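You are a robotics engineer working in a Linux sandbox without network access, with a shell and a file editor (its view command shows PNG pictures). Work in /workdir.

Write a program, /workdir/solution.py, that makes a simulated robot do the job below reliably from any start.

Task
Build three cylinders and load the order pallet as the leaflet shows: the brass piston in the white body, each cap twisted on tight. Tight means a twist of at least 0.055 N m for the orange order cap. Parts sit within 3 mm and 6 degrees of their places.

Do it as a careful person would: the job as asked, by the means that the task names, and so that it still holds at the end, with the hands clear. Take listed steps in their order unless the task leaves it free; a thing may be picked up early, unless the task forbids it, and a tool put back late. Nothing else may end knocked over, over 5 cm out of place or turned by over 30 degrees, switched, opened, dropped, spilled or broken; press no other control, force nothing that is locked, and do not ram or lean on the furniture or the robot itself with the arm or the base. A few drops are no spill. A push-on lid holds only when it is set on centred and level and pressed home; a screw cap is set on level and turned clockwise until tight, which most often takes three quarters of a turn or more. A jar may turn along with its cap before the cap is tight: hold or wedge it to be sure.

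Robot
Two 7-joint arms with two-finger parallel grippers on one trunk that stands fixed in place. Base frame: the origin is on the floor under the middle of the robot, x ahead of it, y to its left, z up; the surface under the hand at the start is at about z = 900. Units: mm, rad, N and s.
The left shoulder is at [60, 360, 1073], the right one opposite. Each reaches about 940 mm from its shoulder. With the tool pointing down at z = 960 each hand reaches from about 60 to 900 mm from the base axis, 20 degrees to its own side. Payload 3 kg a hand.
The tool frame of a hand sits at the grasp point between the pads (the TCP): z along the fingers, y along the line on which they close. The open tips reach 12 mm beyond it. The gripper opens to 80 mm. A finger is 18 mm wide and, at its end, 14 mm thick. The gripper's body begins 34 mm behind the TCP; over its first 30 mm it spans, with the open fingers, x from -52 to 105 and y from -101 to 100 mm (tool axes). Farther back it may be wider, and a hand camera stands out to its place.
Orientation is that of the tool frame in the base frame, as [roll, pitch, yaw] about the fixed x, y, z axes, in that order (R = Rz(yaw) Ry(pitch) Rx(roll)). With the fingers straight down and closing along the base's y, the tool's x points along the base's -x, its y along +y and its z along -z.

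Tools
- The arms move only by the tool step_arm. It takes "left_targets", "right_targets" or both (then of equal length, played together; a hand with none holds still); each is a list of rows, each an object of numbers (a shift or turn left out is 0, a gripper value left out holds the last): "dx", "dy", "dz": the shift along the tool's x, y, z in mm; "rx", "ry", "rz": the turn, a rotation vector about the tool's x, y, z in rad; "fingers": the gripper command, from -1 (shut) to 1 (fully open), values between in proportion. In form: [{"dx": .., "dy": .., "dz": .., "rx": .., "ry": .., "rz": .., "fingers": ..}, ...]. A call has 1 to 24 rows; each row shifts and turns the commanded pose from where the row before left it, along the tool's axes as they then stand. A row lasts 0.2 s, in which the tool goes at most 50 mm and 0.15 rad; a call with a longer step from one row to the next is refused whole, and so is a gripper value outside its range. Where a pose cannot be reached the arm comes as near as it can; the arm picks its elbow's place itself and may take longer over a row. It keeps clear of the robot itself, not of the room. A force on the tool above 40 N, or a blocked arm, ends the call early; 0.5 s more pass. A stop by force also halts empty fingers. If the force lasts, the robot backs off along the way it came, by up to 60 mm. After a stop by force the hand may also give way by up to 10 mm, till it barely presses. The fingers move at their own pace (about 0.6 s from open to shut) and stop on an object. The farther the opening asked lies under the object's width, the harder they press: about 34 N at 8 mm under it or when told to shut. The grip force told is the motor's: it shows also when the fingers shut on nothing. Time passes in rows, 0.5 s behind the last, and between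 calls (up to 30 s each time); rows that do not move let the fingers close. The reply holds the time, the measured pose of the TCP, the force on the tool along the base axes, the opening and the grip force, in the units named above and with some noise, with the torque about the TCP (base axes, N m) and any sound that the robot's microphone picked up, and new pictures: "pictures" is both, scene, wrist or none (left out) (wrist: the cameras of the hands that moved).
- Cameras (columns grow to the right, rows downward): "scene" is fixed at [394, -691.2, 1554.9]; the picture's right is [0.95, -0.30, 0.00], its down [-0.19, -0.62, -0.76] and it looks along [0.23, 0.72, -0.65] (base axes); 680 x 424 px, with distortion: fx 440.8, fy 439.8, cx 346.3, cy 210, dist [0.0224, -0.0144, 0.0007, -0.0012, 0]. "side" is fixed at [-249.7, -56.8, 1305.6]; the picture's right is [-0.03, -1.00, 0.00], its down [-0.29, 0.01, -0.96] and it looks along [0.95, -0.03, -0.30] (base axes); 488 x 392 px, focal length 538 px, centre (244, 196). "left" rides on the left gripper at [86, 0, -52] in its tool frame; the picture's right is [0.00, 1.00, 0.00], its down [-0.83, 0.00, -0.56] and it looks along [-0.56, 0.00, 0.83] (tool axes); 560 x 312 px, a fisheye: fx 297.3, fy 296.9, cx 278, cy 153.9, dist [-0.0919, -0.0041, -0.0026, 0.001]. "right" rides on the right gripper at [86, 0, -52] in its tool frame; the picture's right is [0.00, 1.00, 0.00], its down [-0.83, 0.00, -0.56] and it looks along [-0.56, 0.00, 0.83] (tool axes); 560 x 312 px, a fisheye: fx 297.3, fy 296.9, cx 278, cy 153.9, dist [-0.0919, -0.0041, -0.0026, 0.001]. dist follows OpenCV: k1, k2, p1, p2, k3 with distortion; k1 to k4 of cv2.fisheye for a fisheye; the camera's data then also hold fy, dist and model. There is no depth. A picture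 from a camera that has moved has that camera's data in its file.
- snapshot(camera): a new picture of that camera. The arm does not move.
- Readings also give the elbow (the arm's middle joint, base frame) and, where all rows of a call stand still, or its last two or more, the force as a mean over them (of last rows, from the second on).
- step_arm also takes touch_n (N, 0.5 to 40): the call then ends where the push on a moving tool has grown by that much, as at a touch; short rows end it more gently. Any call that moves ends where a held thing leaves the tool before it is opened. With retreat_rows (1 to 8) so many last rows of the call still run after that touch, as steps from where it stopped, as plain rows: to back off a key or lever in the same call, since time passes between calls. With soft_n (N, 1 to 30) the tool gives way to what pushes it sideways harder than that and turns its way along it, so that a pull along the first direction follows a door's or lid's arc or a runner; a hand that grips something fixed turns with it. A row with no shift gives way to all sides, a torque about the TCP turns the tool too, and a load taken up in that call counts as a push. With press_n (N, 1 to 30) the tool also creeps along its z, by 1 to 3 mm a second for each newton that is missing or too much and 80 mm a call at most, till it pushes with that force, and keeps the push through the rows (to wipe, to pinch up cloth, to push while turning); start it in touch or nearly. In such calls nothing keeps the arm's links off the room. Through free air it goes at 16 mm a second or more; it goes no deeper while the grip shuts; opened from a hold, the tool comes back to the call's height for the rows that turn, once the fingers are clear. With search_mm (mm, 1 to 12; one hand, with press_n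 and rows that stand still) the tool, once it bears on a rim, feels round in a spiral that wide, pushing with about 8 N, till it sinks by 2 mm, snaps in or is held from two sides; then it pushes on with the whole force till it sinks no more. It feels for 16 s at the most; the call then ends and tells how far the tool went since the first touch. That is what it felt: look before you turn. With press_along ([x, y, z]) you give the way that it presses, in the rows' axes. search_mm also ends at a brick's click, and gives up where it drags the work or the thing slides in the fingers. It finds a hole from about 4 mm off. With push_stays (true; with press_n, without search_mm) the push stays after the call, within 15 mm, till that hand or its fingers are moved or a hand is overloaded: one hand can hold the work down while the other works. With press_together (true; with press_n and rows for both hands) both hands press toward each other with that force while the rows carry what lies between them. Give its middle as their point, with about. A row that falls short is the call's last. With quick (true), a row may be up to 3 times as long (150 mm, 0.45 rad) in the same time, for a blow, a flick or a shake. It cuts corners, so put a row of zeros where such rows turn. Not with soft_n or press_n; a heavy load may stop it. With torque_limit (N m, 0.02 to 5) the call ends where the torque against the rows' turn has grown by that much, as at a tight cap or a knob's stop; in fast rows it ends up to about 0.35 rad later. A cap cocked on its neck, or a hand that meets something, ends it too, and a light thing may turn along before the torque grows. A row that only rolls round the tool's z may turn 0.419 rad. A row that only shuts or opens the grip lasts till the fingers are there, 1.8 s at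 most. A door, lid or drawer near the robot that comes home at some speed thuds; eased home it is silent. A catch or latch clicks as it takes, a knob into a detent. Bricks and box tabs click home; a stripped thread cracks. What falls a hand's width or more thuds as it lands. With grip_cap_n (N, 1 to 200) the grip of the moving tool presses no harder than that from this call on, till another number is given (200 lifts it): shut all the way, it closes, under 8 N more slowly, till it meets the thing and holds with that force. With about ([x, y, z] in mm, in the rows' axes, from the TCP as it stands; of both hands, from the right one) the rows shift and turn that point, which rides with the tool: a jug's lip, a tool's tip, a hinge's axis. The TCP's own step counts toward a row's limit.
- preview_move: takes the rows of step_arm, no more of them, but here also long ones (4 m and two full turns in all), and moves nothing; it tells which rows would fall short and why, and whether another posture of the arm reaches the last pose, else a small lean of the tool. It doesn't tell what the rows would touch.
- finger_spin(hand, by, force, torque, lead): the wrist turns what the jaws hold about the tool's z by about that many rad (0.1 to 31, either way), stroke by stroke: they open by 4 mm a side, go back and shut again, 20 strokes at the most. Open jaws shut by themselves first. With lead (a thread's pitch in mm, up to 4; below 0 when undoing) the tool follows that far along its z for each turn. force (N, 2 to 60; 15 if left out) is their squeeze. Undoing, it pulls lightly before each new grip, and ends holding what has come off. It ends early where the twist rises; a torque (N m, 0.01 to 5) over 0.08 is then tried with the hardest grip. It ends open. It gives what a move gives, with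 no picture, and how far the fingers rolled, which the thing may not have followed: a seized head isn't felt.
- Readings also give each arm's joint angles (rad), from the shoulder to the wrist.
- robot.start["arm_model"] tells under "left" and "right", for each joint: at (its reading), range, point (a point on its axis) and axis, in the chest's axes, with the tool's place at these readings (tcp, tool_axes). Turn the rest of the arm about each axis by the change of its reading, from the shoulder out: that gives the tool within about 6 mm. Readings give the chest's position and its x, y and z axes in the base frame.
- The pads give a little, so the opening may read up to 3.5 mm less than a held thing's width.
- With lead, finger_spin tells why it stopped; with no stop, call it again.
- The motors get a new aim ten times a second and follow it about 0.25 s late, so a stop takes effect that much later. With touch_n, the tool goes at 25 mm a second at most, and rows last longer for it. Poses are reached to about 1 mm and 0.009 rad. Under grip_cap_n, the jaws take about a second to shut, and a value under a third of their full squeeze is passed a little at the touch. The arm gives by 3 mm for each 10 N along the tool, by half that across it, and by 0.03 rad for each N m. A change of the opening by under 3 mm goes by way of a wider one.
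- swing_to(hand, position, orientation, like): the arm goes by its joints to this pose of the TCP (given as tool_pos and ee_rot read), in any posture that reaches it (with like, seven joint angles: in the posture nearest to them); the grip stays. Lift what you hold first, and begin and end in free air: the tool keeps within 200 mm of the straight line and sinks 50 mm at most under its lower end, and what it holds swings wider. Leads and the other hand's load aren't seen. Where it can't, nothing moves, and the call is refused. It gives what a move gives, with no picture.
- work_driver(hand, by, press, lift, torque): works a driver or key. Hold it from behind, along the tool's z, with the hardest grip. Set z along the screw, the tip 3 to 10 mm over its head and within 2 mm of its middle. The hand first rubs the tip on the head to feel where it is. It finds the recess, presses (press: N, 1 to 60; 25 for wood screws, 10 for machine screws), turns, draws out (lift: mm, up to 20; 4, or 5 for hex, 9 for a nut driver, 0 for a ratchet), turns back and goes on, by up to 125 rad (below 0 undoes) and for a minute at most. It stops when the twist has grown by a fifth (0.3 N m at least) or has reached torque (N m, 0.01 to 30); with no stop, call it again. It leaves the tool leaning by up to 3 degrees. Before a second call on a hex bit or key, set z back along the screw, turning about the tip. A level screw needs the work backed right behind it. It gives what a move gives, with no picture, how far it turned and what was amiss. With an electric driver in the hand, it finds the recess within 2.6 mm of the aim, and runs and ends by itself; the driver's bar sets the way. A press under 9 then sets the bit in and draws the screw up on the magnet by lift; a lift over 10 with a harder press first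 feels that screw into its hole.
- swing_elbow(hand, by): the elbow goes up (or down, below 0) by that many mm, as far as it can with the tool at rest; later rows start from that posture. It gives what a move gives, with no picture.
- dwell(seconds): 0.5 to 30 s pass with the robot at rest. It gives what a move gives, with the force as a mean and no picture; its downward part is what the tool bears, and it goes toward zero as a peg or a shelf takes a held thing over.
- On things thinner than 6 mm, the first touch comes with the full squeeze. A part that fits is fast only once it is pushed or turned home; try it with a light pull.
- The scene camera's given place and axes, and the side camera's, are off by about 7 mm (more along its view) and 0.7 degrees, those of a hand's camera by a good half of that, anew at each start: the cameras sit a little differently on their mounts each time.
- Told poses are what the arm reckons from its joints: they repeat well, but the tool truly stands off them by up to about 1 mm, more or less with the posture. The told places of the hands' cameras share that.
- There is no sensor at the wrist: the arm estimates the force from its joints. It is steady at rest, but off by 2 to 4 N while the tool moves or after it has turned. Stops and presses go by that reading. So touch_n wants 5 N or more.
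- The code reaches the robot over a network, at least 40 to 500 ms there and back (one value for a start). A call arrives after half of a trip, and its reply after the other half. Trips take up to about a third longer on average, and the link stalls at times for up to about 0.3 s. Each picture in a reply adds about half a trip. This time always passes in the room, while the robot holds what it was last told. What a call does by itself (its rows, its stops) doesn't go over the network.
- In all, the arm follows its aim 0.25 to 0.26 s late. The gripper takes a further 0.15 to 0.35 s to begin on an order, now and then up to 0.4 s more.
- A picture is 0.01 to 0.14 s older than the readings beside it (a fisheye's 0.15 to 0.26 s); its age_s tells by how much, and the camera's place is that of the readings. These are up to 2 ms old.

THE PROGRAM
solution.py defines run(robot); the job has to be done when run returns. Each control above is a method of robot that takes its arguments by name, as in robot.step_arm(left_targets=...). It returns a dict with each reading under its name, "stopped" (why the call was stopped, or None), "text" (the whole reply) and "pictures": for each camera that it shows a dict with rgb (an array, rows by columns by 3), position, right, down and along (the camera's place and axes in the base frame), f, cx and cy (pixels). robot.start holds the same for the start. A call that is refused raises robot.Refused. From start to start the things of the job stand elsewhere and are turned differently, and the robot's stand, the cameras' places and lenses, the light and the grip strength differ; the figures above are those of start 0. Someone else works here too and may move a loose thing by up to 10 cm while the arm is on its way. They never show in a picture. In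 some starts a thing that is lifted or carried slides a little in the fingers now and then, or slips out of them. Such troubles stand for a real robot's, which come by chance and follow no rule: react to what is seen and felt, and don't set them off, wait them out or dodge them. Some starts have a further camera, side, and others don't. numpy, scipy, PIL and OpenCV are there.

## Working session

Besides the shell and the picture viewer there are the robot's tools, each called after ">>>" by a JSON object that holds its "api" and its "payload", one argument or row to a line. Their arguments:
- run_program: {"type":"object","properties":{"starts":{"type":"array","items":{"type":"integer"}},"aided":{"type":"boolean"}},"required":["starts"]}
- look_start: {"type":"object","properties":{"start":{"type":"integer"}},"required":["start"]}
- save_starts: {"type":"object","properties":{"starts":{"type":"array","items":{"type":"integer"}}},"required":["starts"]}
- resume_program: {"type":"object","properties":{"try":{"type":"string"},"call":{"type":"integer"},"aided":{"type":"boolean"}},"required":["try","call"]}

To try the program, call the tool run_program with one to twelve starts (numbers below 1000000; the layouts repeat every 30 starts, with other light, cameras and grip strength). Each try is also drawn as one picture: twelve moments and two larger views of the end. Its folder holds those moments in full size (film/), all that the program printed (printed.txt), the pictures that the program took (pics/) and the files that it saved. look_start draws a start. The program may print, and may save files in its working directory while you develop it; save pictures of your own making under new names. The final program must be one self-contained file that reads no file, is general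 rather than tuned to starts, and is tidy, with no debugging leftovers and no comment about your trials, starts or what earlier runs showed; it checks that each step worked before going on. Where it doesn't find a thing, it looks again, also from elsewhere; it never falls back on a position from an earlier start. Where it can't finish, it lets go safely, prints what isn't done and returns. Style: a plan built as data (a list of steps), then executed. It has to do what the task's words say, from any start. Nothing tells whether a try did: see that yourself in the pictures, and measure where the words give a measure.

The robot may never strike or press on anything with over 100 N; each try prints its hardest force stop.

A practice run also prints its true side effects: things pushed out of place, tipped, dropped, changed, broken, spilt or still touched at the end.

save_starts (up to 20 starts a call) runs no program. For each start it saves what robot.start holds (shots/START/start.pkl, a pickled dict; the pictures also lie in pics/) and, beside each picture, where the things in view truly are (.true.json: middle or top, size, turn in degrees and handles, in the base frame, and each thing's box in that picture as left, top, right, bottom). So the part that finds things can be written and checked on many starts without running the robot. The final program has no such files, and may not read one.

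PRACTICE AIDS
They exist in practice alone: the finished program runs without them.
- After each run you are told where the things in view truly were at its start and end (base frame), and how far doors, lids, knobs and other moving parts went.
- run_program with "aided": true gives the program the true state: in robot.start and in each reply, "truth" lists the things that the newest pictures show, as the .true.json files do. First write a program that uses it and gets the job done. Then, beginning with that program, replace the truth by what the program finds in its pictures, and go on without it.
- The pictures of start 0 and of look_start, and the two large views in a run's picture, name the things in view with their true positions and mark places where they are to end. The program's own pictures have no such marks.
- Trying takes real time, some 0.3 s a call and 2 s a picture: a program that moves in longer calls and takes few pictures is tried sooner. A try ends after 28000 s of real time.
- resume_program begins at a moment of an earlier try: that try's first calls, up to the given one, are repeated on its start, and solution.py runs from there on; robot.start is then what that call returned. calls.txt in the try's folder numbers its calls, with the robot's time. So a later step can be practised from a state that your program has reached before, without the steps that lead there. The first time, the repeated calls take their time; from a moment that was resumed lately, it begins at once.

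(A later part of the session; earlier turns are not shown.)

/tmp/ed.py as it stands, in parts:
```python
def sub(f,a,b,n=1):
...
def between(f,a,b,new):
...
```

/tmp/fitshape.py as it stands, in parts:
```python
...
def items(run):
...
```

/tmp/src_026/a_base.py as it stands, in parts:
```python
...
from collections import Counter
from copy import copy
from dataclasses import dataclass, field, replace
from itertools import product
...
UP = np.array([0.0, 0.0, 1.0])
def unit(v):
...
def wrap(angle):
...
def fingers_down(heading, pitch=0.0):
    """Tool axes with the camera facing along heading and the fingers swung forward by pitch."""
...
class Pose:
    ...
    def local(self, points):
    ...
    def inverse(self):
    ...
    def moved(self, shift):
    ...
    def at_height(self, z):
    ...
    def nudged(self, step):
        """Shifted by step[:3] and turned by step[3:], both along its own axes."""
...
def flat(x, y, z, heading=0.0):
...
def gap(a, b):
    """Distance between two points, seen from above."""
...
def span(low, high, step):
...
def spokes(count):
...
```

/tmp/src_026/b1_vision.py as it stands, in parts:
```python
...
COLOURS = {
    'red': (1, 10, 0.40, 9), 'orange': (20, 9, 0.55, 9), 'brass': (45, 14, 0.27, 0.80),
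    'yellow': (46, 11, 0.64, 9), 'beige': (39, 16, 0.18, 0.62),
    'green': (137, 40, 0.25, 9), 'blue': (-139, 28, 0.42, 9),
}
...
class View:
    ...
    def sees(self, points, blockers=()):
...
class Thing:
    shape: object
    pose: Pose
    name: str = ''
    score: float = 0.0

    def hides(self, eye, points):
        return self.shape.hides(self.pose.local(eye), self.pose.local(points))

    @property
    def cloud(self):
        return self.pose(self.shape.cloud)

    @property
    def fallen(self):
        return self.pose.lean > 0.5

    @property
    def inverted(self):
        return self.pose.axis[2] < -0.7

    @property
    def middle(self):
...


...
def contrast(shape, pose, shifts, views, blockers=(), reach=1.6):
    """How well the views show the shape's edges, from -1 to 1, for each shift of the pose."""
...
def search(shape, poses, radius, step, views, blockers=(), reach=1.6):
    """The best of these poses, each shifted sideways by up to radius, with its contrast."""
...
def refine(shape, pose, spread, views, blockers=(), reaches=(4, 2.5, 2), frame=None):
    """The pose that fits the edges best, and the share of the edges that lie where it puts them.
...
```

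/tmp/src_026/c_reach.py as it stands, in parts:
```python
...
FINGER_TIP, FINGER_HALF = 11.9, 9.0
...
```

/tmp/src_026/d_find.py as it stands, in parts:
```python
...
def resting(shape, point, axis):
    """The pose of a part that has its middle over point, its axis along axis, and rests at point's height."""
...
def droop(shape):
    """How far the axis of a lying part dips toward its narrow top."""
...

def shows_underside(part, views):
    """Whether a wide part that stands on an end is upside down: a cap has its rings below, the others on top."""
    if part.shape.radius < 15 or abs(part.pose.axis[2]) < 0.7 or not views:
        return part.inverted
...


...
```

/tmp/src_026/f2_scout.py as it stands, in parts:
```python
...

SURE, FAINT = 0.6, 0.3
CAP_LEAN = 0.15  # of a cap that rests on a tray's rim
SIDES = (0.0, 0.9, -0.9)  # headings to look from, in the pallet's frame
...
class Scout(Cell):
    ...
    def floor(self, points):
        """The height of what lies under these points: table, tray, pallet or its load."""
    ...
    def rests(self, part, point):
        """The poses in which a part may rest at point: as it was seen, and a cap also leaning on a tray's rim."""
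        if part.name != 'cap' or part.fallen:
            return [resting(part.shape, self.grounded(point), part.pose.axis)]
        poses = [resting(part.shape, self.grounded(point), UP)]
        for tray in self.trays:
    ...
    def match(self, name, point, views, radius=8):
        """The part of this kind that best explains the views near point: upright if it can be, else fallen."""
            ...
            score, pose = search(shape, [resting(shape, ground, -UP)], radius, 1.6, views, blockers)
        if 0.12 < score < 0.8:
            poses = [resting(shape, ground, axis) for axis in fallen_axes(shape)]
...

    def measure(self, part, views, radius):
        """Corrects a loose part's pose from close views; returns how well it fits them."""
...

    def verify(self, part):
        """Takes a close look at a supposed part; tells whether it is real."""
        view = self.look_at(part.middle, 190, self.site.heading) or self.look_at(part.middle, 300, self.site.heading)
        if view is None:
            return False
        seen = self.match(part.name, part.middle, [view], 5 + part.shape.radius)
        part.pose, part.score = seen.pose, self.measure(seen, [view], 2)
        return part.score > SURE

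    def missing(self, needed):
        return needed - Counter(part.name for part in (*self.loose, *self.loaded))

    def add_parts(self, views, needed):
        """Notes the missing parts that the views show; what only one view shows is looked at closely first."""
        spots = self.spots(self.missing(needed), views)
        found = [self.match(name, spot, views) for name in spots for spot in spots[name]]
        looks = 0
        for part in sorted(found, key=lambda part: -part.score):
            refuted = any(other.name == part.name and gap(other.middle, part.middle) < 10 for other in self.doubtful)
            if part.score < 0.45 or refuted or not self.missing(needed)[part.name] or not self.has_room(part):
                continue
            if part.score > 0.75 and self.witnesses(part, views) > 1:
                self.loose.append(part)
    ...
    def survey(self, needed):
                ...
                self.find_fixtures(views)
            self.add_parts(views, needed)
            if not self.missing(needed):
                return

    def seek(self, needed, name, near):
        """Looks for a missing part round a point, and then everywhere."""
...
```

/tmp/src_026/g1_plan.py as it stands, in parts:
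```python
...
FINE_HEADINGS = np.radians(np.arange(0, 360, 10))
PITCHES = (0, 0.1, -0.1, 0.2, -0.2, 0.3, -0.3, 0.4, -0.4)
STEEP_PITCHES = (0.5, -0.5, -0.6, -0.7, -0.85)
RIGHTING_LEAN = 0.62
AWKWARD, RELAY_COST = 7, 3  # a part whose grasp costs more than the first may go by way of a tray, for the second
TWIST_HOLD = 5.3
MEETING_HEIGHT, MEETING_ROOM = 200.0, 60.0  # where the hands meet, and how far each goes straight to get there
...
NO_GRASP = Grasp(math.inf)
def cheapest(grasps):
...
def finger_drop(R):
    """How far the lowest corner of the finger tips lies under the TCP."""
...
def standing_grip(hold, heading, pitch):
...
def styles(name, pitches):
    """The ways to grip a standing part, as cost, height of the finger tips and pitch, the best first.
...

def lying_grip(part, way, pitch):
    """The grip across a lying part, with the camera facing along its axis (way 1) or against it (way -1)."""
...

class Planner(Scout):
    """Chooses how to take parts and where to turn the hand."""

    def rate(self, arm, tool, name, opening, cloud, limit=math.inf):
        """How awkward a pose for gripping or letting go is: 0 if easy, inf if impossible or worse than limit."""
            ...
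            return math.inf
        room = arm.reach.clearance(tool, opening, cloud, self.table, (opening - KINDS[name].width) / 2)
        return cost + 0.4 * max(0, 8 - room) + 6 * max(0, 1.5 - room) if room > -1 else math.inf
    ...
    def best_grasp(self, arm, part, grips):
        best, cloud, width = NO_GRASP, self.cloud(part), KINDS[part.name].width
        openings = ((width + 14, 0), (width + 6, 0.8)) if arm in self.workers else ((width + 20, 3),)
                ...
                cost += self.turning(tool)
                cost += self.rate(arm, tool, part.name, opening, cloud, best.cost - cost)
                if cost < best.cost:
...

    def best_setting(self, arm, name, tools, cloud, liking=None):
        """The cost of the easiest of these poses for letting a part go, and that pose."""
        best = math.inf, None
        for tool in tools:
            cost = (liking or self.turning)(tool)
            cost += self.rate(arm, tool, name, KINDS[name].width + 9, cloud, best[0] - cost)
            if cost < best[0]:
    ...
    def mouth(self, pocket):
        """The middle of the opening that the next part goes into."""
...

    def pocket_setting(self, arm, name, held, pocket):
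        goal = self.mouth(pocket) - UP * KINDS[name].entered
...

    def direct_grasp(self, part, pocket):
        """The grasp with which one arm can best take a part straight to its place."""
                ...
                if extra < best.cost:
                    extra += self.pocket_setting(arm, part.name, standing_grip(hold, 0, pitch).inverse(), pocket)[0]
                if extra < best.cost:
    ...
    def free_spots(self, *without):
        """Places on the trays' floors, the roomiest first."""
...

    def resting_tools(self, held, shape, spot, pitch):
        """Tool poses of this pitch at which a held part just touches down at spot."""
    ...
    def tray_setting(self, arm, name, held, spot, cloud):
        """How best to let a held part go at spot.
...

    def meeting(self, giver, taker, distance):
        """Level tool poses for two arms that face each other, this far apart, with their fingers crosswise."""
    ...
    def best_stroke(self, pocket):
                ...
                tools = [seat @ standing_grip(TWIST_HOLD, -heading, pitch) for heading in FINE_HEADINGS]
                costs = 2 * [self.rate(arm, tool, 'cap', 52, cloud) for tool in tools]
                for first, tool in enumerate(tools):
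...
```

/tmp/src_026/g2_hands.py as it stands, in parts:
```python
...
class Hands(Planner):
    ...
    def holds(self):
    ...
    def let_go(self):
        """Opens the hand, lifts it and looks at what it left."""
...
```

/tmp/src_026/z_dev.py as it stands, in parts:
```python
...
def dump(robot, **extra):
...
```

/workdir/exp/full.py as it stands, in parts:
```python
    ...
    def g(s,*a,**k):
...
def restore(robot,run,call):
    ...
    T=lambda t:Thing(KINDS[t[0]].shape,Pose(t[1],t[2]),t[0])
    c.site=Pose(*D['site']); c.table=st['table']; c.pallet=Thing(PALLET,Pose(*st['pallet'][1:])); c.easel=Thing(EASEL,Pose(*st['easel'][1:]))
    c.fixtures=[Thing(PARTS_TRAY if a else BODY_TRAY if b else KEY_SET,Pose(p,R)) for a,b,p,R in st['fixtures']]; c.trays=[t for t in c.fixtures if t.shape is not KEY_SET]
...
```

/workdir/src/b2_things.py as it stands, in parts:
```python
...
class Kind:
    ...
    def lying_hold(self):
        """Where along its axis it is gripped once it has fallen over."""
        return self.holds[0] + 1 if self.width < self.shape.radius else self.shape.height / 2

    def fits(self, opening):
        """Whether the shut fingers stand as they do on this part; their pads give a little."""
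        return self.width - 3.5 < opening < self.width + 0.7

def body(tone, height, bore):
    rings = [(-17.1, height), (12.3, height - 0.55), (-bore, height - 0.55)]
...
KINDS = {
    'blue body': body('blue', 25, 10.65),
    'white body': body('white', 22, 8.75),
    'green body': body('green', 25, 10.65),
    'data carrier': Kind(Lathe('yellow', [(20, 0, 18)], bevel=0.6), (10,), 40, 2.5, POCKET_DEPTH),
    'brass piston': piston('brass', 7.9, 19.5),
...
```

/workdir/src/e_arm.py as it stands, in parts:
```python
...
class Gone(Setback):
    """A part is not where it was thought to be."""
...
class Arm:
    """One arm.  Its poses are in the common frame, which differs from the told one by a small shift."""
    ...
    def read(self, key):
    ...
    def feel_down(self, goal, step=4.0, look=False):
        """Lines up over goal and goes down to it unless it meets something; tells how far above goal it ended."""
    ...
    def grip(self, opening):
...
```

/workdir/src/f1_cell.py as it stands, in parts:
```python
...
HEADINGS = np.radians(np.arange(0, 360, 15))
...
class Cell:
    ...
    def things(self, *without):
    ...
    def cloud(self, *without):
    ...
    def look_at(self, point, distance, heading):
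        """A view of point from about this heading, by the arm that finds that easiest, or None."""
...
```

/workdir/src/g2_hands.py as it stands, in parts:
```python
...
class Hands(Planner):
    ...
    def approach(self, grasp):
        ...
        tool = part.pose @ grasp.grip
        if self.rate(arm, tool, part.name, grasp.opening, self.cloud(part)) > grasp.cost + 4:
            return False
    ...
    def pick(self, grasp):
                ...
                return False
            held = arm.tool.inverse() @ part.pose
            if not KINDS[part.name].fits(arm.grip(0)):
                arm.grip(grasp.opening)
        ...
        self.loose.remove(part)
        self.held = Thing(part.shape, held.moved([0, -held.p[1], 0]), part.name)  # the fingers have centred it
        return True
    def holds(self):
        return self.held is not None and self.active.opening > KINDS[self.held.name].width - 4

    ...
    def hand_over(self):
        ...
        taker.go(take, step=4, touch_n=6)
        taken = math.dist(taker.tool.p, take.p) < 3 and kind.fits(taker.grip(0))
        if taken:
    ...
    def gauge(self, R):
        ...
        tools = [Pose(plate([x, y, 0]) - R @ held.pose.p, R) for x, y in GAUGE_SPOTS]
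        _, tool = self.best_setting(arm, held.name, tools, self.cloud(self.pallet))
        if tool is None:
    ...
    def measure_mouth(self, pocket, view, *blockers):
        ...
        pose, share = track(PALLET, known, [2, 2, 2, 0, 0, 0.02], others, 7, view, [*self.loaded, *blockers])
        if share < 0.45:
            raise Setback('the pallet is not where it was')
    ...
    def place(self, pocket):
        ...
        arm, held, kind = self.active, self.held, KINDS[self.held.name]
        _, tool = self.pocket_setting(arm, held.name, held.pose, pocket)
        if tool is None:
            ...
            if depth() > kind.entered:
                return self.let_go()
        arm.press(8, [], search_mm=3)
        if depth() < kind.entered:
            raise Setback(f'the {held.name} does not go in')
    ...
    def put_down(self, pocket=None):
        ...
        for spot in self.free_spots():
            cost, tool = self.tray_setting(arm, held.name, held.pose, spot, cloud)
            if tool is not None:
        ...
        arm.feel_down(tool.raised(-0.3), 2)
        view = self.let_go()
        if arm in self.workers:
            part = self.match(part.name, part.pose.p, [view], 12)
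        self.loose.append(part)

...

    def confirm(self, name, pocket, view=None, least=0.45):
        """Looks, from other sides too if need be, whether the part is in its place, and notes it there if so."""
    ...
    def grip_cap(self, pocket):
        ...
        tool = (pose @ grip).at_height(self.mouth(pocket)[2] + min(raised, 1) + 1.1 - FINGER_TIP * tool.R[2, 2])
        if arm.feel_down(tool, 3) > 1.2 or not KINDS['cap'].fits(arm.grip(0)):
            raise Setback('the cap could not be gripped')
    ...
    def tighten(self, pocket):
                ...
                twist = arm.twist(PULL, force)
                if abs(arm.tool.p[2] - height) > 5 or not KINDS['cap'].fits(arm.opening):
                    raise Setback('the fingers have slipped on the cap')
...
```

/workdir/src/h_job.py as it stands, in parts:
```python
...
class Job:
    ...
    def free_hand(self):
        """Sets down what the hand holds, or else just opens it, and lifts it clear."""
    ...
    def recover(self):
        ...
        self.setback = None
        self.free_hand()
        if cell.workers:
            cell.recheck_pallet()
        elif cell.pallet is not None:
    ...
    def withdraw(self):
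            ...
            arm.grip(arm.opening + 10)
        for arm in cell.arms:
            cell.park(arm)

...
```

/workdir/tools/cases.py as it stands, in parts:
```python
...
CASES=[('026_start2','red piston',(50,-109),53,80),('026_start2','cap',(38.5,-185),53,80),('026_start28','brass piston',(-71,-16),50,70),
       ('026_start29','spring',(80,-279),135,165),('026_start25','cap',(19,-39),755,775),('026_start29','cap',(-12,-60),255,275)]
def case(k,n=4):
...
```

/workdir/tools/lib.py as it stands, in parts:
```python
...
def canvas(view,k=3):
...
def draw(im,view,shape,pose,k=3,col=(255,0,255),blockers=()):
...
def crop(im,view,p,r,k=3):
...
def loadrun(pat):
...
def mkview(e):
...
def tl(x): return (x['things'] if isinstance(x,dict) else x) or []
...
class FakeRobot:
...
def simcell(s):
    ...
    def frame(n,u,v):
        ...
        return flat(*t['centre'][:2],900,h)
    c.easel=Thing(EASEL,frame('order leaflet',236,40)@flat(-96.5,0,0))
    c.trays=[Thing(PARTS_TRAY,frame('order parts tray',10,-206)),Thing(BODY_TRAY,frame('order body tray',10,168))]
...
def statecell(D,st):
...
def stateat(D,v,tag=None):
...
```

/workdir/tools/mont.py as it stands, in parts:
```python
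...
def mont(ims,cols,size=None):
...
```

View /workdir/pics/odd.png

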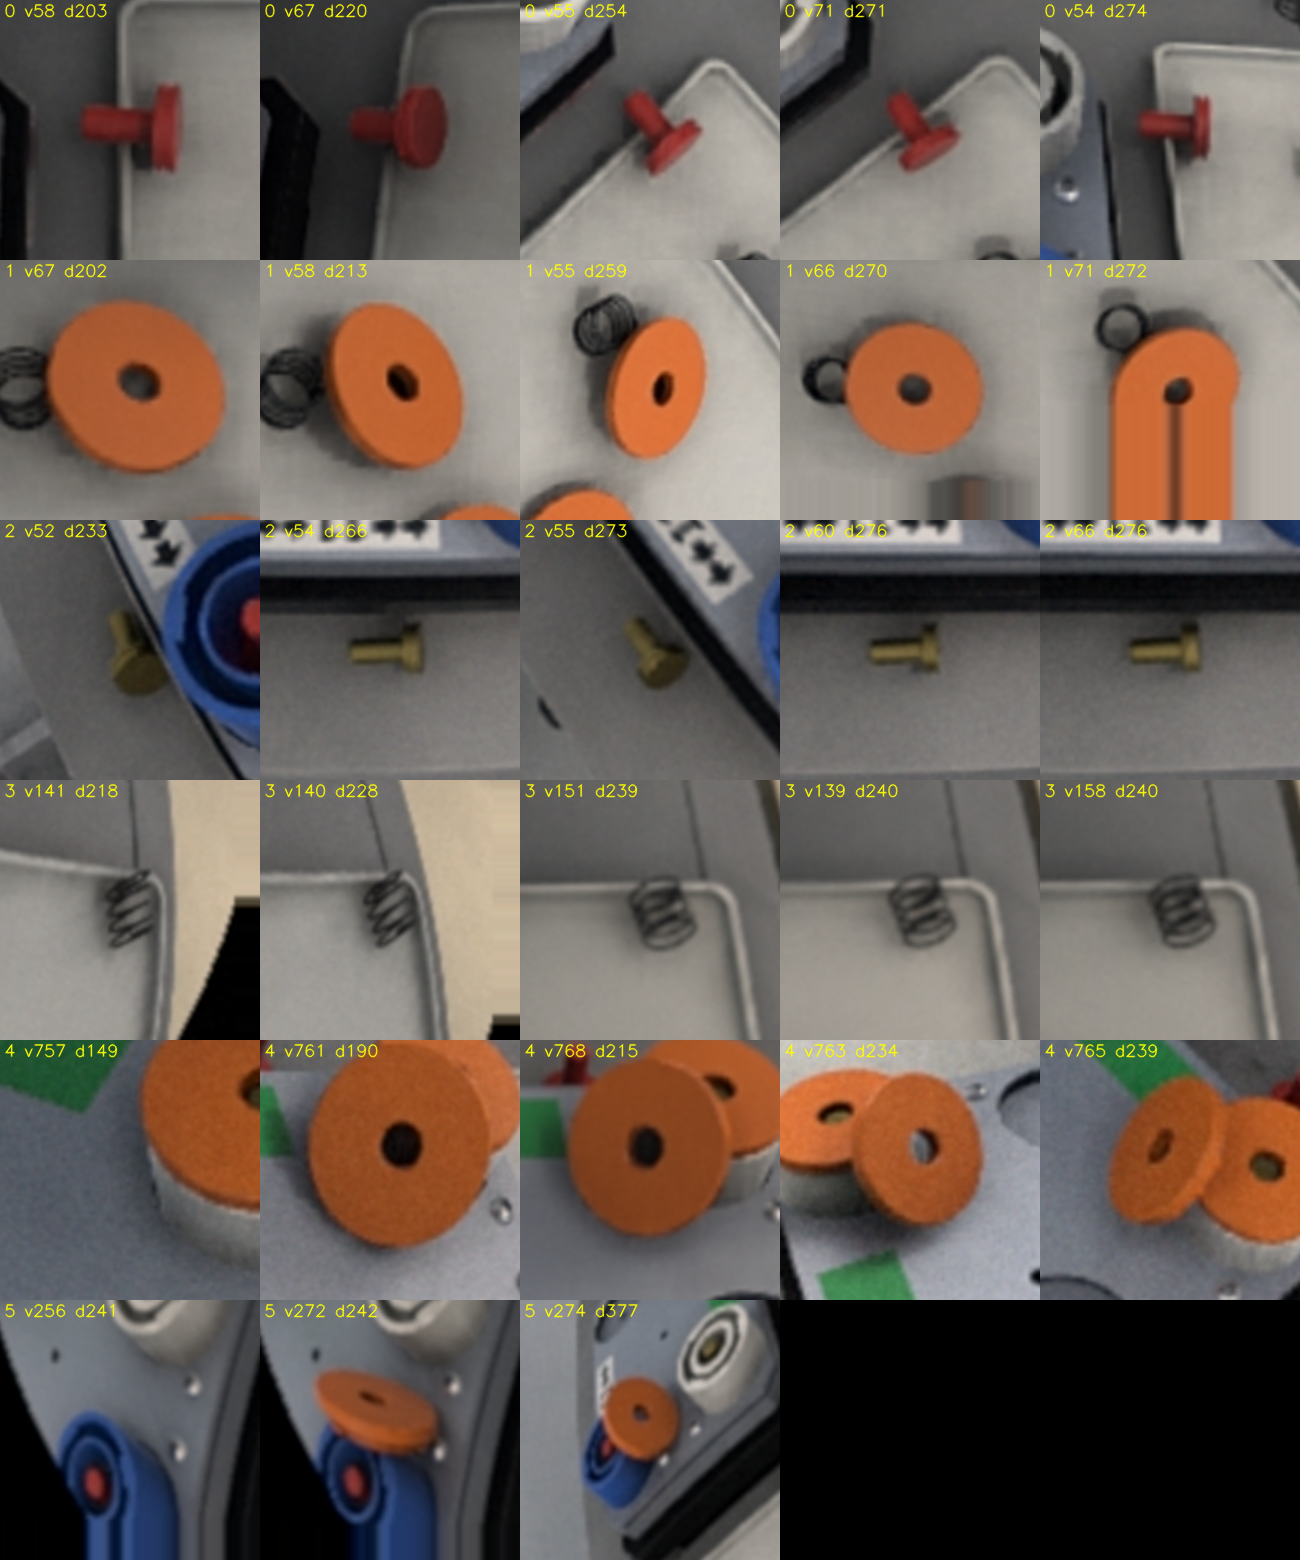

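```bash
cd /workdir; python3 - <<'E'
exec(open('/workdir/tools/cases.py').read())
def all_axes():
    return np.vstack([spokes(max(1, round(15*math.sin(l))))*math.sin(l)+UP*math.cos(l) for l in np.radians(np.arange(0,181,22.5))])
AX=all_axes(); print(len(AX))
def prop(self,name,point,views):
    shape=KINDS[name].shape; middle=UP*shape.height/2; blockers=self.things(*self.loose)
    floors=np.unique(self.floor(point+shape.radius*spokes(6)))
    fits=[]
    for z in floors:
        poses=[resting(shape,np.array([*point[:2],z]),a) for a in AX]
        s0,pose=search(shape,poses,12,3,views,blockers,3)
        pose,share=refine(shape,pose,[3,3,3,.2,.2,0],views,blockers,(6,4,2),Pose(pose(middle),pose.R))
        sc=contrast(shape,pose,np.zeros((1,3)),views,blockers)[0]
        fits.append((sc,share,s0,pose))
    return max(fits,key=lambda f:f[0])
ims=[]
for k,sel in ((0,(58,55,66)),(1,(67,55,71)),(2,(52,54,55)),(3,(141,151,147)),(4,(761,763,765)),(5,(272,274))):
    D,c,name,p,V=case(k,30); print([v.i for v in V]); V=[v for v in V if v.i in sel]
    m=c.match(name,p+[3,-4,0],V)
    t=time.time(); sc,share,s0,pose=prop(c,name,p+[5,-6,0],V); th=Thing(KINDS[name].shape,pose,name)
    print(k,name,'match %.2f L%d'%(m.score,math.degrees(m.pose.lean)),'| prop %.2f share %.2f s0 %.2f L%d'%(sc,share,s0,math.degrees(pose.lean)),c.site.local(th.middle),'low %.1f'%th.cloud[:,2].min(),'%.1fs'%(time.time()-t))
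    row=[]
    for v in V:
        im=canvas(v); draw(im,v,th.shape,pose); row.append(lab(crop(im,v,p+8*UP,110),'%d v%d'%(k,v.i)))
    ims+=row+[np.zeros((220,220,3),np.uint8)]*(3-len(row))
cv2.imwrite('/workdir/pics/odd.png',mont(ims,6))
E
```

```text
79
[58, 67, 55, 71, 54, 56, 66, 59, 63, 79, 57, 65, 72, 70, 68, 53]
0 red piston match 0.82 L109 | prop 0.91 share 0.89 s0 0.94 L98 [  51.21 -108.95   11.8 ] low 903.8 1.1s
[67, 58, 55, 66, 71, 54, 59, 56, 68, 65, 70, 63, 69, 57, 72, 64, 53, 60, 78, 61, 75]
1 cap match 0.79 L0 | prop 0.92 share 0.96 s0 0.90 L19 [  39.23 -185.98   12.03] low 904.0 0.6s
[52, 54, 55, 60, 66, 56, 69, 50, 61, 67, 63, 57]
2 brass piston match 0.83 L103 | prop 0.88 share 0.56 s0 0.96 L105 [-70.44 -14.6    6.65] low 900.4 0.5s
[141, 140, 151, 139, 158, 144, 145, 164, 138, 157, 150, 155, 136, 148, 162, 159, 152, 163, 149, 137, 156]
3 spring match 0.75 L89 | prop 0.80 share 0.57 s0 0.92 L36 [  81.31 -283.31    8.78] low 899.6 0.7s
[757, 761, 768, 763, 765, 764, 766, 769, 760, 770, 774, 767]
4 cap match 0.29 L0 | prop 0.72 share 0.71 s0 0.81 L126 [ 16.22 -35.43  60.25] low 942.4 1.3s
[256, 272, 274]
5 cap match 0.60 L89 | prop 0.94 share 0.90 s0 0.90 L127 [-10.08 -59.38  58.8 ] low 941.2 1.4s
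```

View /workdir/pics/odd.png

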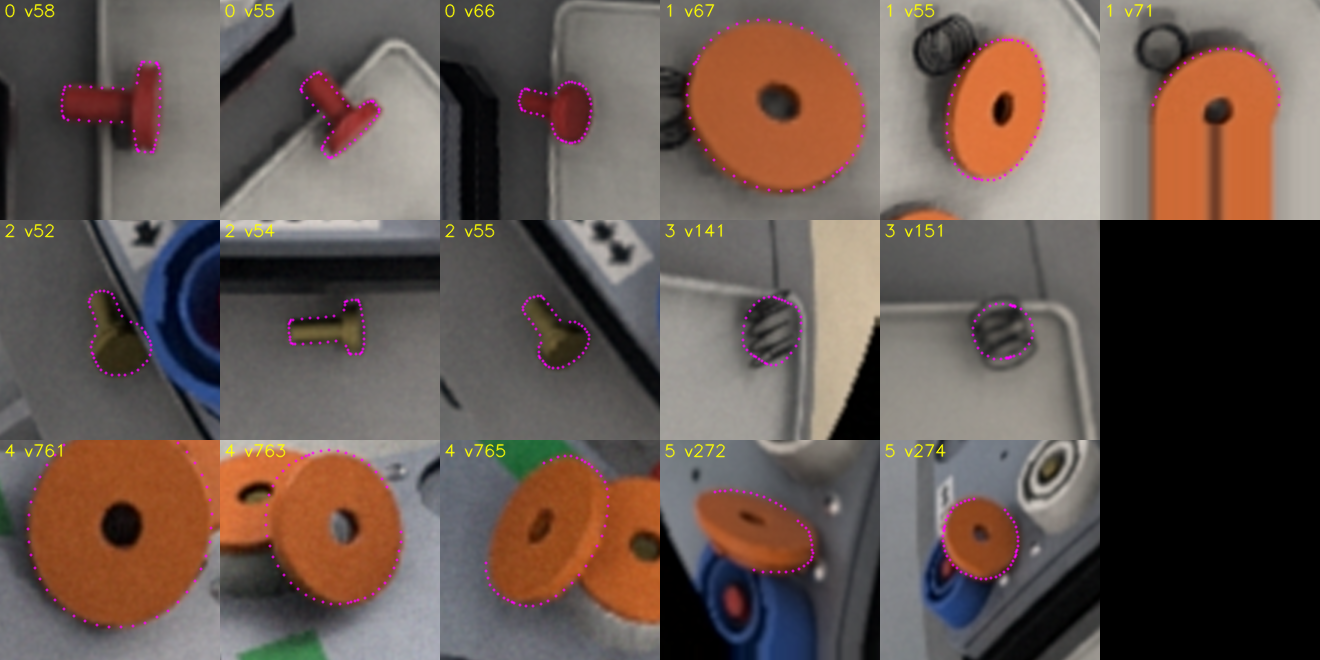

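```bash
cd /workdir; python3 - <<'E'
exec(open('/workdir/tools/cases.py').read())
out=[]
for r in sorted(glob.glob('/workdir/runs/0*')):
    if not os.path.exists(r+'/log.pkl'): continue
    try: D=loadrun(os.path.basename(r))
    except Exception as e: continue
    seen={}
    for i,e in enumerate(D.get('views',[])):
        for t in tl(e.get('truth')):
            if t['name'].startswith('black') and t['tilt']>20 and 890<t['centre'][2]<960 and t['size'][0]<45:
                seen.setdefault(tuple(int(x) for x in t['centre']),[]).append(i)
    for k,v in seen.items():
        if len(v)>=2: print(os.path.basename(r),k,len(v),v[0],v[-1]); out.append((os.path.basename(r),k,v))
pickle.dump(out,open('/tmp/lying_springs.pkl','wb'))
E
```

```text
018_start16 (520, 240, 908) 59 0 58
018_start16 (431, 145, 911) 3 59 61
018_start16 (440, 421, 949) 8 66 73
018_start16 (440, 422, 949) 14 74 92
018_start16 (441, 422, 949) 5 85 89
018_start16 (443, 426, 949) 2 93 94
018_start16 (445, 429, 949) 6 96 101
018_start16 (447, 430, 949) 6 102 107
026_start16 (520, 240, 908) 19 0 18
026_start2 (375, 446, 949) 10 251 260
026_start29 (441, -320, 912) 340 115 454
```

```bash
cd /workdir; cat > tools/spr.py <<'E'
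exec(open('/workdir/tools/cases.py').read())
SETS=[('018_start16',(520,240,908),0,58),('018_start16',(431,145,911),59,61),('018_start16',(440,422,949),66,92),('026_start16',(520,240,908),0,18),('026_start2',(375,446,949),251,260),('026_start29',(441,-320,912),115,175)]
def getset(k,n=6):
    run,p,a,b=SETS[k]; D=loadrun(run); c=statecell(D,stateat(D,max(b,22))); c.wall=None; p=np.array(p,float)+.5
    c.loose=[t for t in c.loose if gap(t.middle,p)>10]
    V=[]
    for i in range(a,b+1):
        v=mkview(D['views'][i]); v.i=i
        if v.e['mount'].any() and v.sees(p[None],c.things(*c.loose))[0] and all(np.linalg.norm(v.camera.p-w.camera.p)>15 for w in V): V.append(v)
    return c,p,sorted(V,key=lambda v:np.linalg.norm(v.camera.p-p))[:n]
E
python3 - <<'E'
exec(open('/workdir/tools/spr.py').read())
ims=[]
for k in range(6):
    c,p,V=getset(k); row=[]
    for v in V:
        m=c.match('spring',p,[v],12); im=canvas(v,4); draw(im,v,m.shape,m.pose,4)
        row.append(lab(crop(im,v,p,100,4),'%d v%d d%d %.2f L%d'%(k,v.i,np.linalg.norm(v.camera.p-p),m.score,math.degrees(m.pose.lean))))
    ims+=row+[np.zeros((200,200,3),np.uint8)]*(6-len(row))
cv2.imwrite('/workdir/pics/odd.png',mont(ims,6))
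E
```

```text
(no output)
```

View /workdir/pics/odd.png

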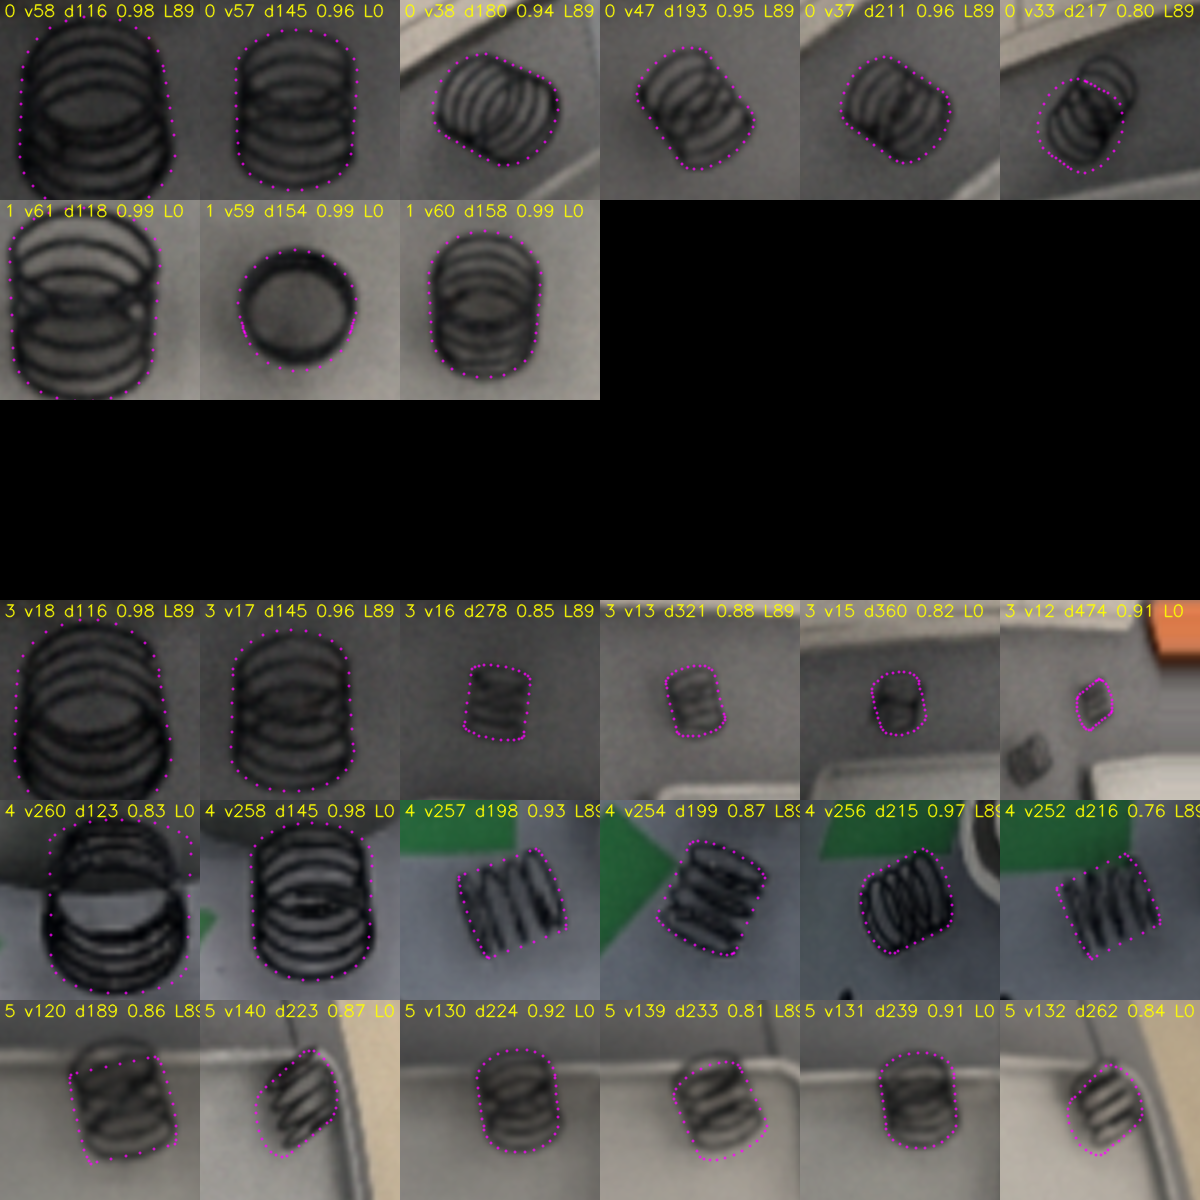

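```bash
cd /workdir; python3 - <<'E'
exec(open('tools/ed.py').read())
# ---- things
sub('b1_vision.py',"""    score: float = 0.0

    def hides""","""    score: float = 0.0
    propped: bool = False  # whether it leans on something

    def hides""")
sub('b1_vision.py',"return self.pose.lean > 0.5","return self.propped or self.pose.lean > 0.5")
sub('b1_vision.py',"return self.pose.axis[2] < -0.7","return not self.propped and self.pose.axis[2] < -0.7")
between('b2_things.py',"    def fits(self, opening):","def body(","\n")
sub('b2_things.py',"""else self.shape.height / 2


""","""else self.shape.height / 2


""")
s=open('src/b2_things.py').read()
s+='''

def by_its_ends(held):
    """Whether a part, with its pose in the tool frame, has its ends toward the fingers."""
    return abs(held.pose.axis[1]) > 0.7


def width_of(held):
    return held.shape.height + 1.5 if by_its_ends(held) else KINDS[held.name].width


def fits(width, opening):
    """Whether the shut fingers stand as they do on a part of this width; their pads give a little."""
    return width - 3.5 < opening < width + 0.7
'''
open('src/b2_things.py','w').write(s)
sub('d_find.py','''def shows_underside(''','''def all_axes(step=0.4):
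    """Directions spread evenly over the sphere."""
    return np.vstack([spokes(max(1, round(2 * math.pi * math.sin(lean) / step))) * math.sin(lean) + UP * math.cos(lean)
                      for lean in span(0, math.pi, step)])


def shows_underside(''')
sub('d_find.py',"if part.shape.radius < 15 or abs(part.pose.axis[2]) < 0.7 or not views:","if part.shape.radius < 15 or part.fallen and not part.inverted or not views:")
# ---- scout
sub('f2_scout.py','''        if part.name != 'cap' or part.fallen:
''','''        if part.propped:
            return [part.pose.moved((point - part.middle) * [1, 1, 0])]
        if part.name != 'cap' or part.fallen:
''')
sub('f2_scout.py',"if 0.12 < score < 0.8:","if 0.12 < score < 0.9:")
sub('f2_scout.py','''    def measure(self, part, views, radius):''','''    def match_propped(self, part, views):
        """The pose near part that best explains the views, if it may lean in any direction."""
        shape, blockers, middle = part.shape, self.things(*self.loose), UP * part.shape.height / 2
        floors, found = np.unique(self.floor(part.middle + shape.radius * spokes(6))), []
        poses = [resting(shape, np.array([*part.middle[:2], z]), axis) for z in floors for axis in all_axes()]
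        guesses = sorted((search(shape, [pose], 12, 3, views, blockers, 3) for pose in poses), key=lambda g: -g[0])
        for _, pose in guesses[:8]:
            pose, share = refine(shape, pose, [3, 3, 3, 0.2, 0.2, 0], views, blockers, (6, 4, 2),
                                 Pose(pose(middle), pose.R))
            found.append((share, Thing(shape, pose, part.name, propped=True)))
        return max(found, key=lambda fit: fit[0])[1]

    def measure(self, part, views, radius):''')
between('f2_scout.py',"    def verify(","    def missing(",'''    def verify(self, part):
        """Fits a supposed part to close views from several sides; tells whether it is real."""
        views = []
        for heading in self.site.heading + np.array(SIDES):
            view = self.look_at(part.middle, 190, heading) or self.look_at(part.middle, 300, heading)
            if view is None:
                return False
            views.append(view)
            seen = self.match(part.name, part.middle, views, 5 + part.shape.radius)
            part.pose, part.score = seen.pose, seen.score
            if part.score < GLIMPSE:
                return False
            part.score = self.measure(part, views, 2)
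            if part.score > 0.85 and len(views) > 1:
                return True
        if part.shape.tone in COLOURS:
            propped = self.match_propped(part, views)
            if (score := self.measure(propped, views, 2)) > part.score + 0.15:
                part.pose, part.score, part.propped = propped.pose, score, True
        return part.score > SURE

''')
sub('f2_scout.py',"SURE, FAINT = 0.6, 0.3","SURE, LIKELY, FAINT, GLIMPSE = 0.6, 0.45, 0.3, 0.15  # degrees of fit")
sub('f2_scout.py',"def add_parts(self, views, needed):","def add_parts(self, views, needed, least=LIKELY):")
sub('f2_scout.py',"if part.score < 0.45 or refuted","if part.score < least or refuted")
sub('f2_scout.py',"""            self.add_parts(views, needed)
            if not self.missing(needed):
                return
""","""            self.add_parts(views, needed)
            if not self.missing(needed):
                return
        self.add_parts(views, needed, GLIMPSE)
""")
sub('g2_hands.py',"view=None, least=0.45)","view=None, least=LIKELY)")
sub('g2_hands.py',"if share < 0.45:","if share < LIKELY:")
# ---- planner
between('g1_plan.py',"def lying_grip(","class Planner",'''def lying_grip(part, point, angle, pitch, depth):
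    """A grip on a lying part, with the camera at this angle to its axis and the tips up to depth beyond point."""
    floor, axis = part.cloud[:, 2].min(), part.pose.axis
    R = fingers_down(math.atan2(axis[1], axis[0]) + angle, pitch)
    beyond = np.clip((point[2] - floor - 0.8 - FINGER_HALF * abs(R[2, 0])) / -R[2, 2], 0, depth)
    return part.pose.inverse() @ Pose(point - (FINGER_TIP - beyond) * R[:, 2], R)


def grip_families(part, hold, pitch):
    """Lists of grips on a part, each with its cost; within a list the part sits in the hand in the same way."""
    if part.fallen and not part.inverted:
        point, aside = part.pose(UP * KINDS[part.name].lying_hold), 4 * unit(np.cross(UP, part.pose.axis))
        ways = [(5 - depth, point, angle, depth) for depth in (5, 2) for angle in (0, math.pi)]
        if abs(part.pose.axis[2]) < 0.35:  # by its ends, for want of room at its sides
            ways += [(2, part.middle + k * aside, angle, 8) for k in (-1, 0, 1) for angle in (1.571, -1.571)]
        return [(cost, [lying_grip(part, point, angle, pitch, depth)]) for cost, point, angle, depth in ways]
    foot = Pose(np.zeros(3)).nudged([0, 0, part.shape.height, math.pi, 0, 0] if part.inverted else np.zeros(6))
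    lower = max(part.shape.stack)[1] * part.inverted  # a cap's flange lies on the floor then
    if FINGER_HALF * abs(math.sin(pitch)) > KINDS[part.name].holds[0] - lower:
        return []
    return [(0, [foot @ standing_grip(hold - lower, heading, pitch) for heading in FINE_HEADINGS])]


def in_hand(part, grip):
    """The part with its pose in the tool frame."""
    return Thing(part.shape, grip.inverse(), part.name)


''')
sub('g1_plan.py',"def rate(self, arm, tool, name, opening, cloud, limit=math.inf):","def rate(self, arm, tool, width, opening, cloud, limit=math.inf):")
sub('g1_plan.py',"(opening - KINDS[name].width) / 2)","(opening - width) / 2)")
sub('g1_plan.py',"self.cloud(part), KINDS[part.name].width","self.cloud(part), width_of(in_hand(part, grips[0]))")
sub('g1_plan.py',"self.rate(arm, tool, part.name, opening, cloud, best.cost - cost)","self.rate(arm, tool, width, opening, cloud, best.cost - cost)")
sub('g1_plan.py',"def best_setting(self, arm, name, tools, cloud, liking=None):","def best_setting(self, arm, held, tools, cloud, liking=None):")
sub('g1_plan.py','''letting a part go, and that pose."""
        best = math.inf, None''','''letting a held part go, and that pose."""
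        best, width = (math.inf, None), width_of(held)''')
sub('g1_plan.py',"self.rate(arm, tool, name, KINDS[name].width + 9, cloud, best[0] - cost)","self.rate(arm, tool, width, width + 9, cloud, best[0] - cost)")
between('g1_plan.py',"    def pocket_setting(","    def direct_grasp(",'''    def pocket_setting(self, arm, held, pocket):
        goal = self.mouth(pocket) - UP * KINDS[held.name].entered
        tools = [flat(*goal, heading) @ held.pose.inverse() for heading in HEADINGS]
        return self.best_setting(arm, held, tools, self.cloud(*self.stacks[pocket]))

''')
sub('g1_plan.py',"self.pocket_setting(arm, part.name, standing_grip(hold, 0, pitch).inverse(), pocket)[0]","self.pocket_setting(arm, in_hand(part, standing_grip(hold, 0, pitch)), pocket)[0]")
between('g1_plan.py',"    def resting_tools(","    def meeting(",'''    def tray_setting(self, arm, held, spot, cloud):
        """How best to let a held part go at spot.

        That is so nearly upright that it comes to stand; failing that, lying with its top toward the
        shoulder, from where it can be stood up.
        """
        low, high, axis = min(STEEP_PITCHES), max(STEEP_PITCHES), held.pose.axis
        axis = -axis if axis[2] > (0 if held.name == 'spring' else 0.9) else axis
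        upright, lying = math.atan2(-axis[0], -axis[2]), 0
        if not by_its_ends(held):
            lying = upright - math.copysign(math.pi / 2 + droop(held.shape), upright)
            for pitch in dict.fromkeys(float(np.clip(upright, low + k, high - k)) for k in (0, 0.1, 0.2)):
                if abs(pitch - upright) < RIGHTING_LEAN:
                    cost, tool = self.best_setting(arm, held, resting_tools(held, spot, pitch), cloud)
                    if tool is not None:
                        return cost + 5 * abs(pitch - upright), tool
        if not low - 0.3 < lying < high + 0.3:
            return math.inf, None
        inward = unit((arm.reach.shoulder - spot) * [1, 1, 0])
        return self.best_setting(arm, held, resting_tools(held, spot, np.clip(lying, low, high)), cloud,
                                 lambda tool: 14 - 2 * (tool @ held.pose).axis @ inward)

    def relay_grasp(self, part):
        """The grasp with which a part can best be taken to a tray, and stood up there if it has fallen."""
        best, spots, cloud = NO_GRASP, self.free_spots(part)[:8], self.cloud(part)
        for _, hold, pitch in styles(part.name, PITCHES + STEEP_PITCHES):
            for arm, (cost, grips) in product(self.arms, grip_families(part, hold, pitch)):
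                cost += abs(pitch)
                grasp = self.best_grasp(arm, part, grips) if cost < best.cost else NO_GRASP
                if grasp.cost + cost < best.cost:
                    settings = [self.tray_setting(arm, in_hand(part, grasp.grip), spot, cloud)[0] for spot in spots]
                    grasp.cost += cost + min(settings, default=math.inf)
                    best = cheapest([best, grasp])
        return best

''')
sub('g1_plan.py','''class Planner(''','''def resting_tools(held, spot, pitch):
    """Tool poses of this pitch at which a held part just touches down at spot."""
    tools = []
    for heading in HEADINGS:
        tool = Pose(np.zeros(3), fingers_down(heading, pitch))
        part = Thing(held.shape, tool @ held.pose)
        lift = max(-part.cloud[:, 2].min(), finger_drop(tool.R) + 0.8)
        tools.append(tool.moved(spot - part.middle * [1, 1, 0] + UP * lift))
    return tools


class Planner(''')
sub('g1_plan.py',"self.rate(arm, tool, 'cap', 52, cloud)","self.rate(arm, tool, CAP_WIDTH, 52, cloud)")
sub('g1_plan.py',"TWIST_HOLD = 5.3","CAP_WIDTH, TWIST_HOLD = KINDS['cap'].width, 5.3")
# ---- hands
sub('g2_hands.py',"""        if self.rate(arm, tool, part.name, grasp.opening, self.cloud(part)) > grasp.cost + 4:""",
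"""        if self.rate(arm, tool, width_of(in_hand(part, grasp.grip)), grasp.opening, self.cloud(part)) > grasp.cost + 4:""")
sub('g2_hands.py',"""            held = arm.tool.inverse() @ part.pose
            if not KINDS[part.name].fits(arm.grip(0)):""","""            held = in_hand(part, part.pose.inverse() @ arm.tool)
            if not fits(width_of(held), arm.grip(0)):""")
sub('g2_hands.py',"self.held = Thing(part.shape, held.moved([0, -held.p[1], 0]), part.name)  # the fingers have centred it",
"self.held = replace(held, pose=held.pose.moved([0, -held.middle[1], 0]))  # the fingers have centred it")
sub('g2_hands.py',"self.active.opening > KINDS[self.held.name].width - 4","self.active.opening > width_of(self.held) - 4")
sub('g2_hands.py',"kind.fits(taker.grip(0))","fits(kind.width, taker.grip(0))")
sub('g2_hands.py',"self.best_setting(arm, held.name, tools, self.cloud(self.pallet))","self.best_setting(arm, held, tools, self.cloud(self.pallet))")
sub('g2_hands.py',"self.pocket_setting(arm, held.name, held.pose, pocket)","self.pocket_setting(arm, held, pocket)")
sub('g2_hands.py',"self.tray_setting(arm, held.name, held.pose, spot, cloud)","self.tray_setting(arm, held, spot, cloud)")
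sub('g2_hands.py',"""        view = self.let_go()
        if arm in self.workers:
            part = self.match(part.name, part.pose.p, [view], 12)
        self.loose.append(part)""","""        self.let_go()
        if self.verify(part):
            self.loose.append(part)""")
sub('g2_hands.py',"not KINDS['cap'].fits(arm.grip(0))","not fits(CAP_WIDTH, arm.grip(0))")
sub('g2_hands.py',"not KINDS['cap'].fits(arm.opening)","not fits(CAP_WIDTH, arm.opening)")
E
sed -i "s/c.site=Pose(\*D\['site'\]); c.table=st\['table'\]; c.pallet/c.site=Pose(*D['site']); c.wall=Thing(WALL,c.site@flat(0,450,0)); c.table=st['table']; c.pallet/" tools/lib.py exp/full.py
sed -i "s/    c.easel=Thing(EASEL,frame('order leaflet',236,40)@flat(-96.5,0,0))/    c.easel=Thing(EASEL,frame('order leaflet',236,40)@flat(-96.5,0,0)); c.wall=Thing(WALL,c.site@flat(0,450,0))/" tools/lib.py
tools/build.sh; sed -n 50,70p src/b2_things.py; grep -n "\.fits(" src/*.py
```

```text
2108 solution.py
    [[[-20, -55, -2], [20, 55, 30]]], grid(span(-18, 18, 4), span(-52.5, 52.5, 4), [28]))


@dataclass(frozen=True, eq=False)
class Kind:
    shape: Lathe
    holds: tuple  # heights of the finger tips over the foot when it is gripped, the best first
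    width: float  # width at those heights
    entered: float  # how far the foot is under the rim of its place once it is surely in
    sink: float  # and how far once it is seated

    @property
    def lying_hold(self):
        """Where along its axis it is gripped once it has fallen over."""
        return self.holds[0] + 1 if self.width < self.shape.radius else self.shape.height / 2


def body(tone, height, bore):
    rings = [(-17.1, height), (12.3, height - 0.55), (-bore, height - 0.55)]
    shape = Lathe(tone, [(19.8, 0, height)], rings + [(19.8, height)] * (tone == 'white'), 0.15)
    return Kind(shape, (height - 11,), 39.6, 2.5, POCKET_DEPTH)
```

```bash
cd /workdir; python3 - <<'E'
exec(open('tools/ed.py').read())
sub('g2_hands.py',"""        self.let_go()
        if self.verify(part):
            self.loose.append(part)""","""        self.loose.append(part)
        self.let_go()
        if not self.verify(part):
            raise Gone(part)""")
between('h_job.py',"        try:\n            self.free_hand()\n        except Setback:","        for arm in cell.arms:\n            cell.park",'''        with suppress(Setback):
            self.free_hand()
        if cell.holds():
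            arm = cell.active
            arm.feel_down(arm.tool.at_height(cell.table + FINGER_TIP))
            arm.grip(arm.opening + 10)
''')
sub('a_base.py',"from copy import copy\n","from contextlib import suppress\nfrom copy import copy\n")
E
python3 - <<'E'
exec(open('/workdir/tools/cases.py').read())
ims=[]
for k,sel in ((0,(58,55,66)),(1,(67,55,71)),(2,(52,54,55)),(3,(141,151,147,120)),(4,(761,763,765)),(5,(272,274))):
    D,c,name,p,V=case(k,30); V=[v for v in V if v.i in sel]
    R=FakeRobot(int(CASES[k][0].split('start')[1])); c.arms=[Arm(R,'left'),Arm(R,'right')]; c.workers=c.arms if k>1 else c.arms[:1]; c.active=c.arms[0]; c.held=None
    it=iter(V+V+V); c.look_at=lambda *a:next(it)
    part=Thing(KINDS[name].shape,Pose(p+[4,-4,0]),name); t=time.time()
    ok=c.verify(part); c.loose.append(part)
    print(k,name,ok,'%.2f L%d'%(part.score,math.degrees(part.pose.lean)),part.propped,c.site.local(part.middle),'%.1fs'%(time.time()-t),end=' ')
    t=time.time(); g=c.relay_grasp(part)
    if g.arm:
        T=part.pose@g.grip; h=in_hand(part,g.grip)
        print('| cost %.1f'%g.cost,g.arm.name,'h%d p%.2f'%(math.degrees(wrap(T.heading-c.site.heading)),-T.R[2,0]),'held',h.pose.p,h.pose.axis,'open',g.opening,'%.1fs'%(time.time()-t))
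    else: print('no grasp','%.1fs'%(time.time()-t))
    row=[]
    for v in V[:3]:
        im=canvas(v); draw(im,v,part.shape,part.pose); row.append(lab(crop(im,v,p+8*UP,110),'%d v%d'%(k,v.i)))
    ims+=row+[np.zeros((220,220,3),np.uint8)]*(3-len(row))
cv2.imwrite('/workdir/pics/odd.png',mont(ims,6))
E
```

```text
0 red piston True 0.88 L97 True [  51.19 -108.96   11.87] 1.7s | cost 32.9 left h-97 p-0.20 held [-14.15   0.     4.91] [0.94 0.   0.33] open 21.4 2.2s
1 cap True 0.96 L160 True [  39.48 -187.39   15.59] 1.1s | cost 6.5 left h-84 p0.00 held [-1.37 -0.    5.98] [ 0.33 -0.    0.94] open 53.8 1.8s
2 brass piston False 0.00 L0 False [-65.38 -35.53  10.5 ] 0.0s | cost 4.3 right h174 p-0.75 held [-10.52   0.    21.14] [ 0.75  0.   -0.66] open 21.4 9.2s
3 spring False 0.55 L0 False [  80.26 -280.41   10.9 ] 0.3s | cost 1.2 right h-4 p-0.00 held [ 0.   0.  21.9] [ 0.  0. -1.] open 28.5 9.3s
4 cap True 0.70 L178 True [ 33.26 -56.98  62.83] 2.3s | cost 11.1 left h51 p0.39 held [-1.7  -0.    7.83] [ 0.41 -0.    0.91] open 53.8 3.5s
5 cap False 0.00 L0 False [ -15.59 -102.06   45.15] 0.1s | cost 0.1 right h85 p-0.00 held [ 0.  0. 18.] [ 0.  0. -1.] open 53.8 2.3s
```

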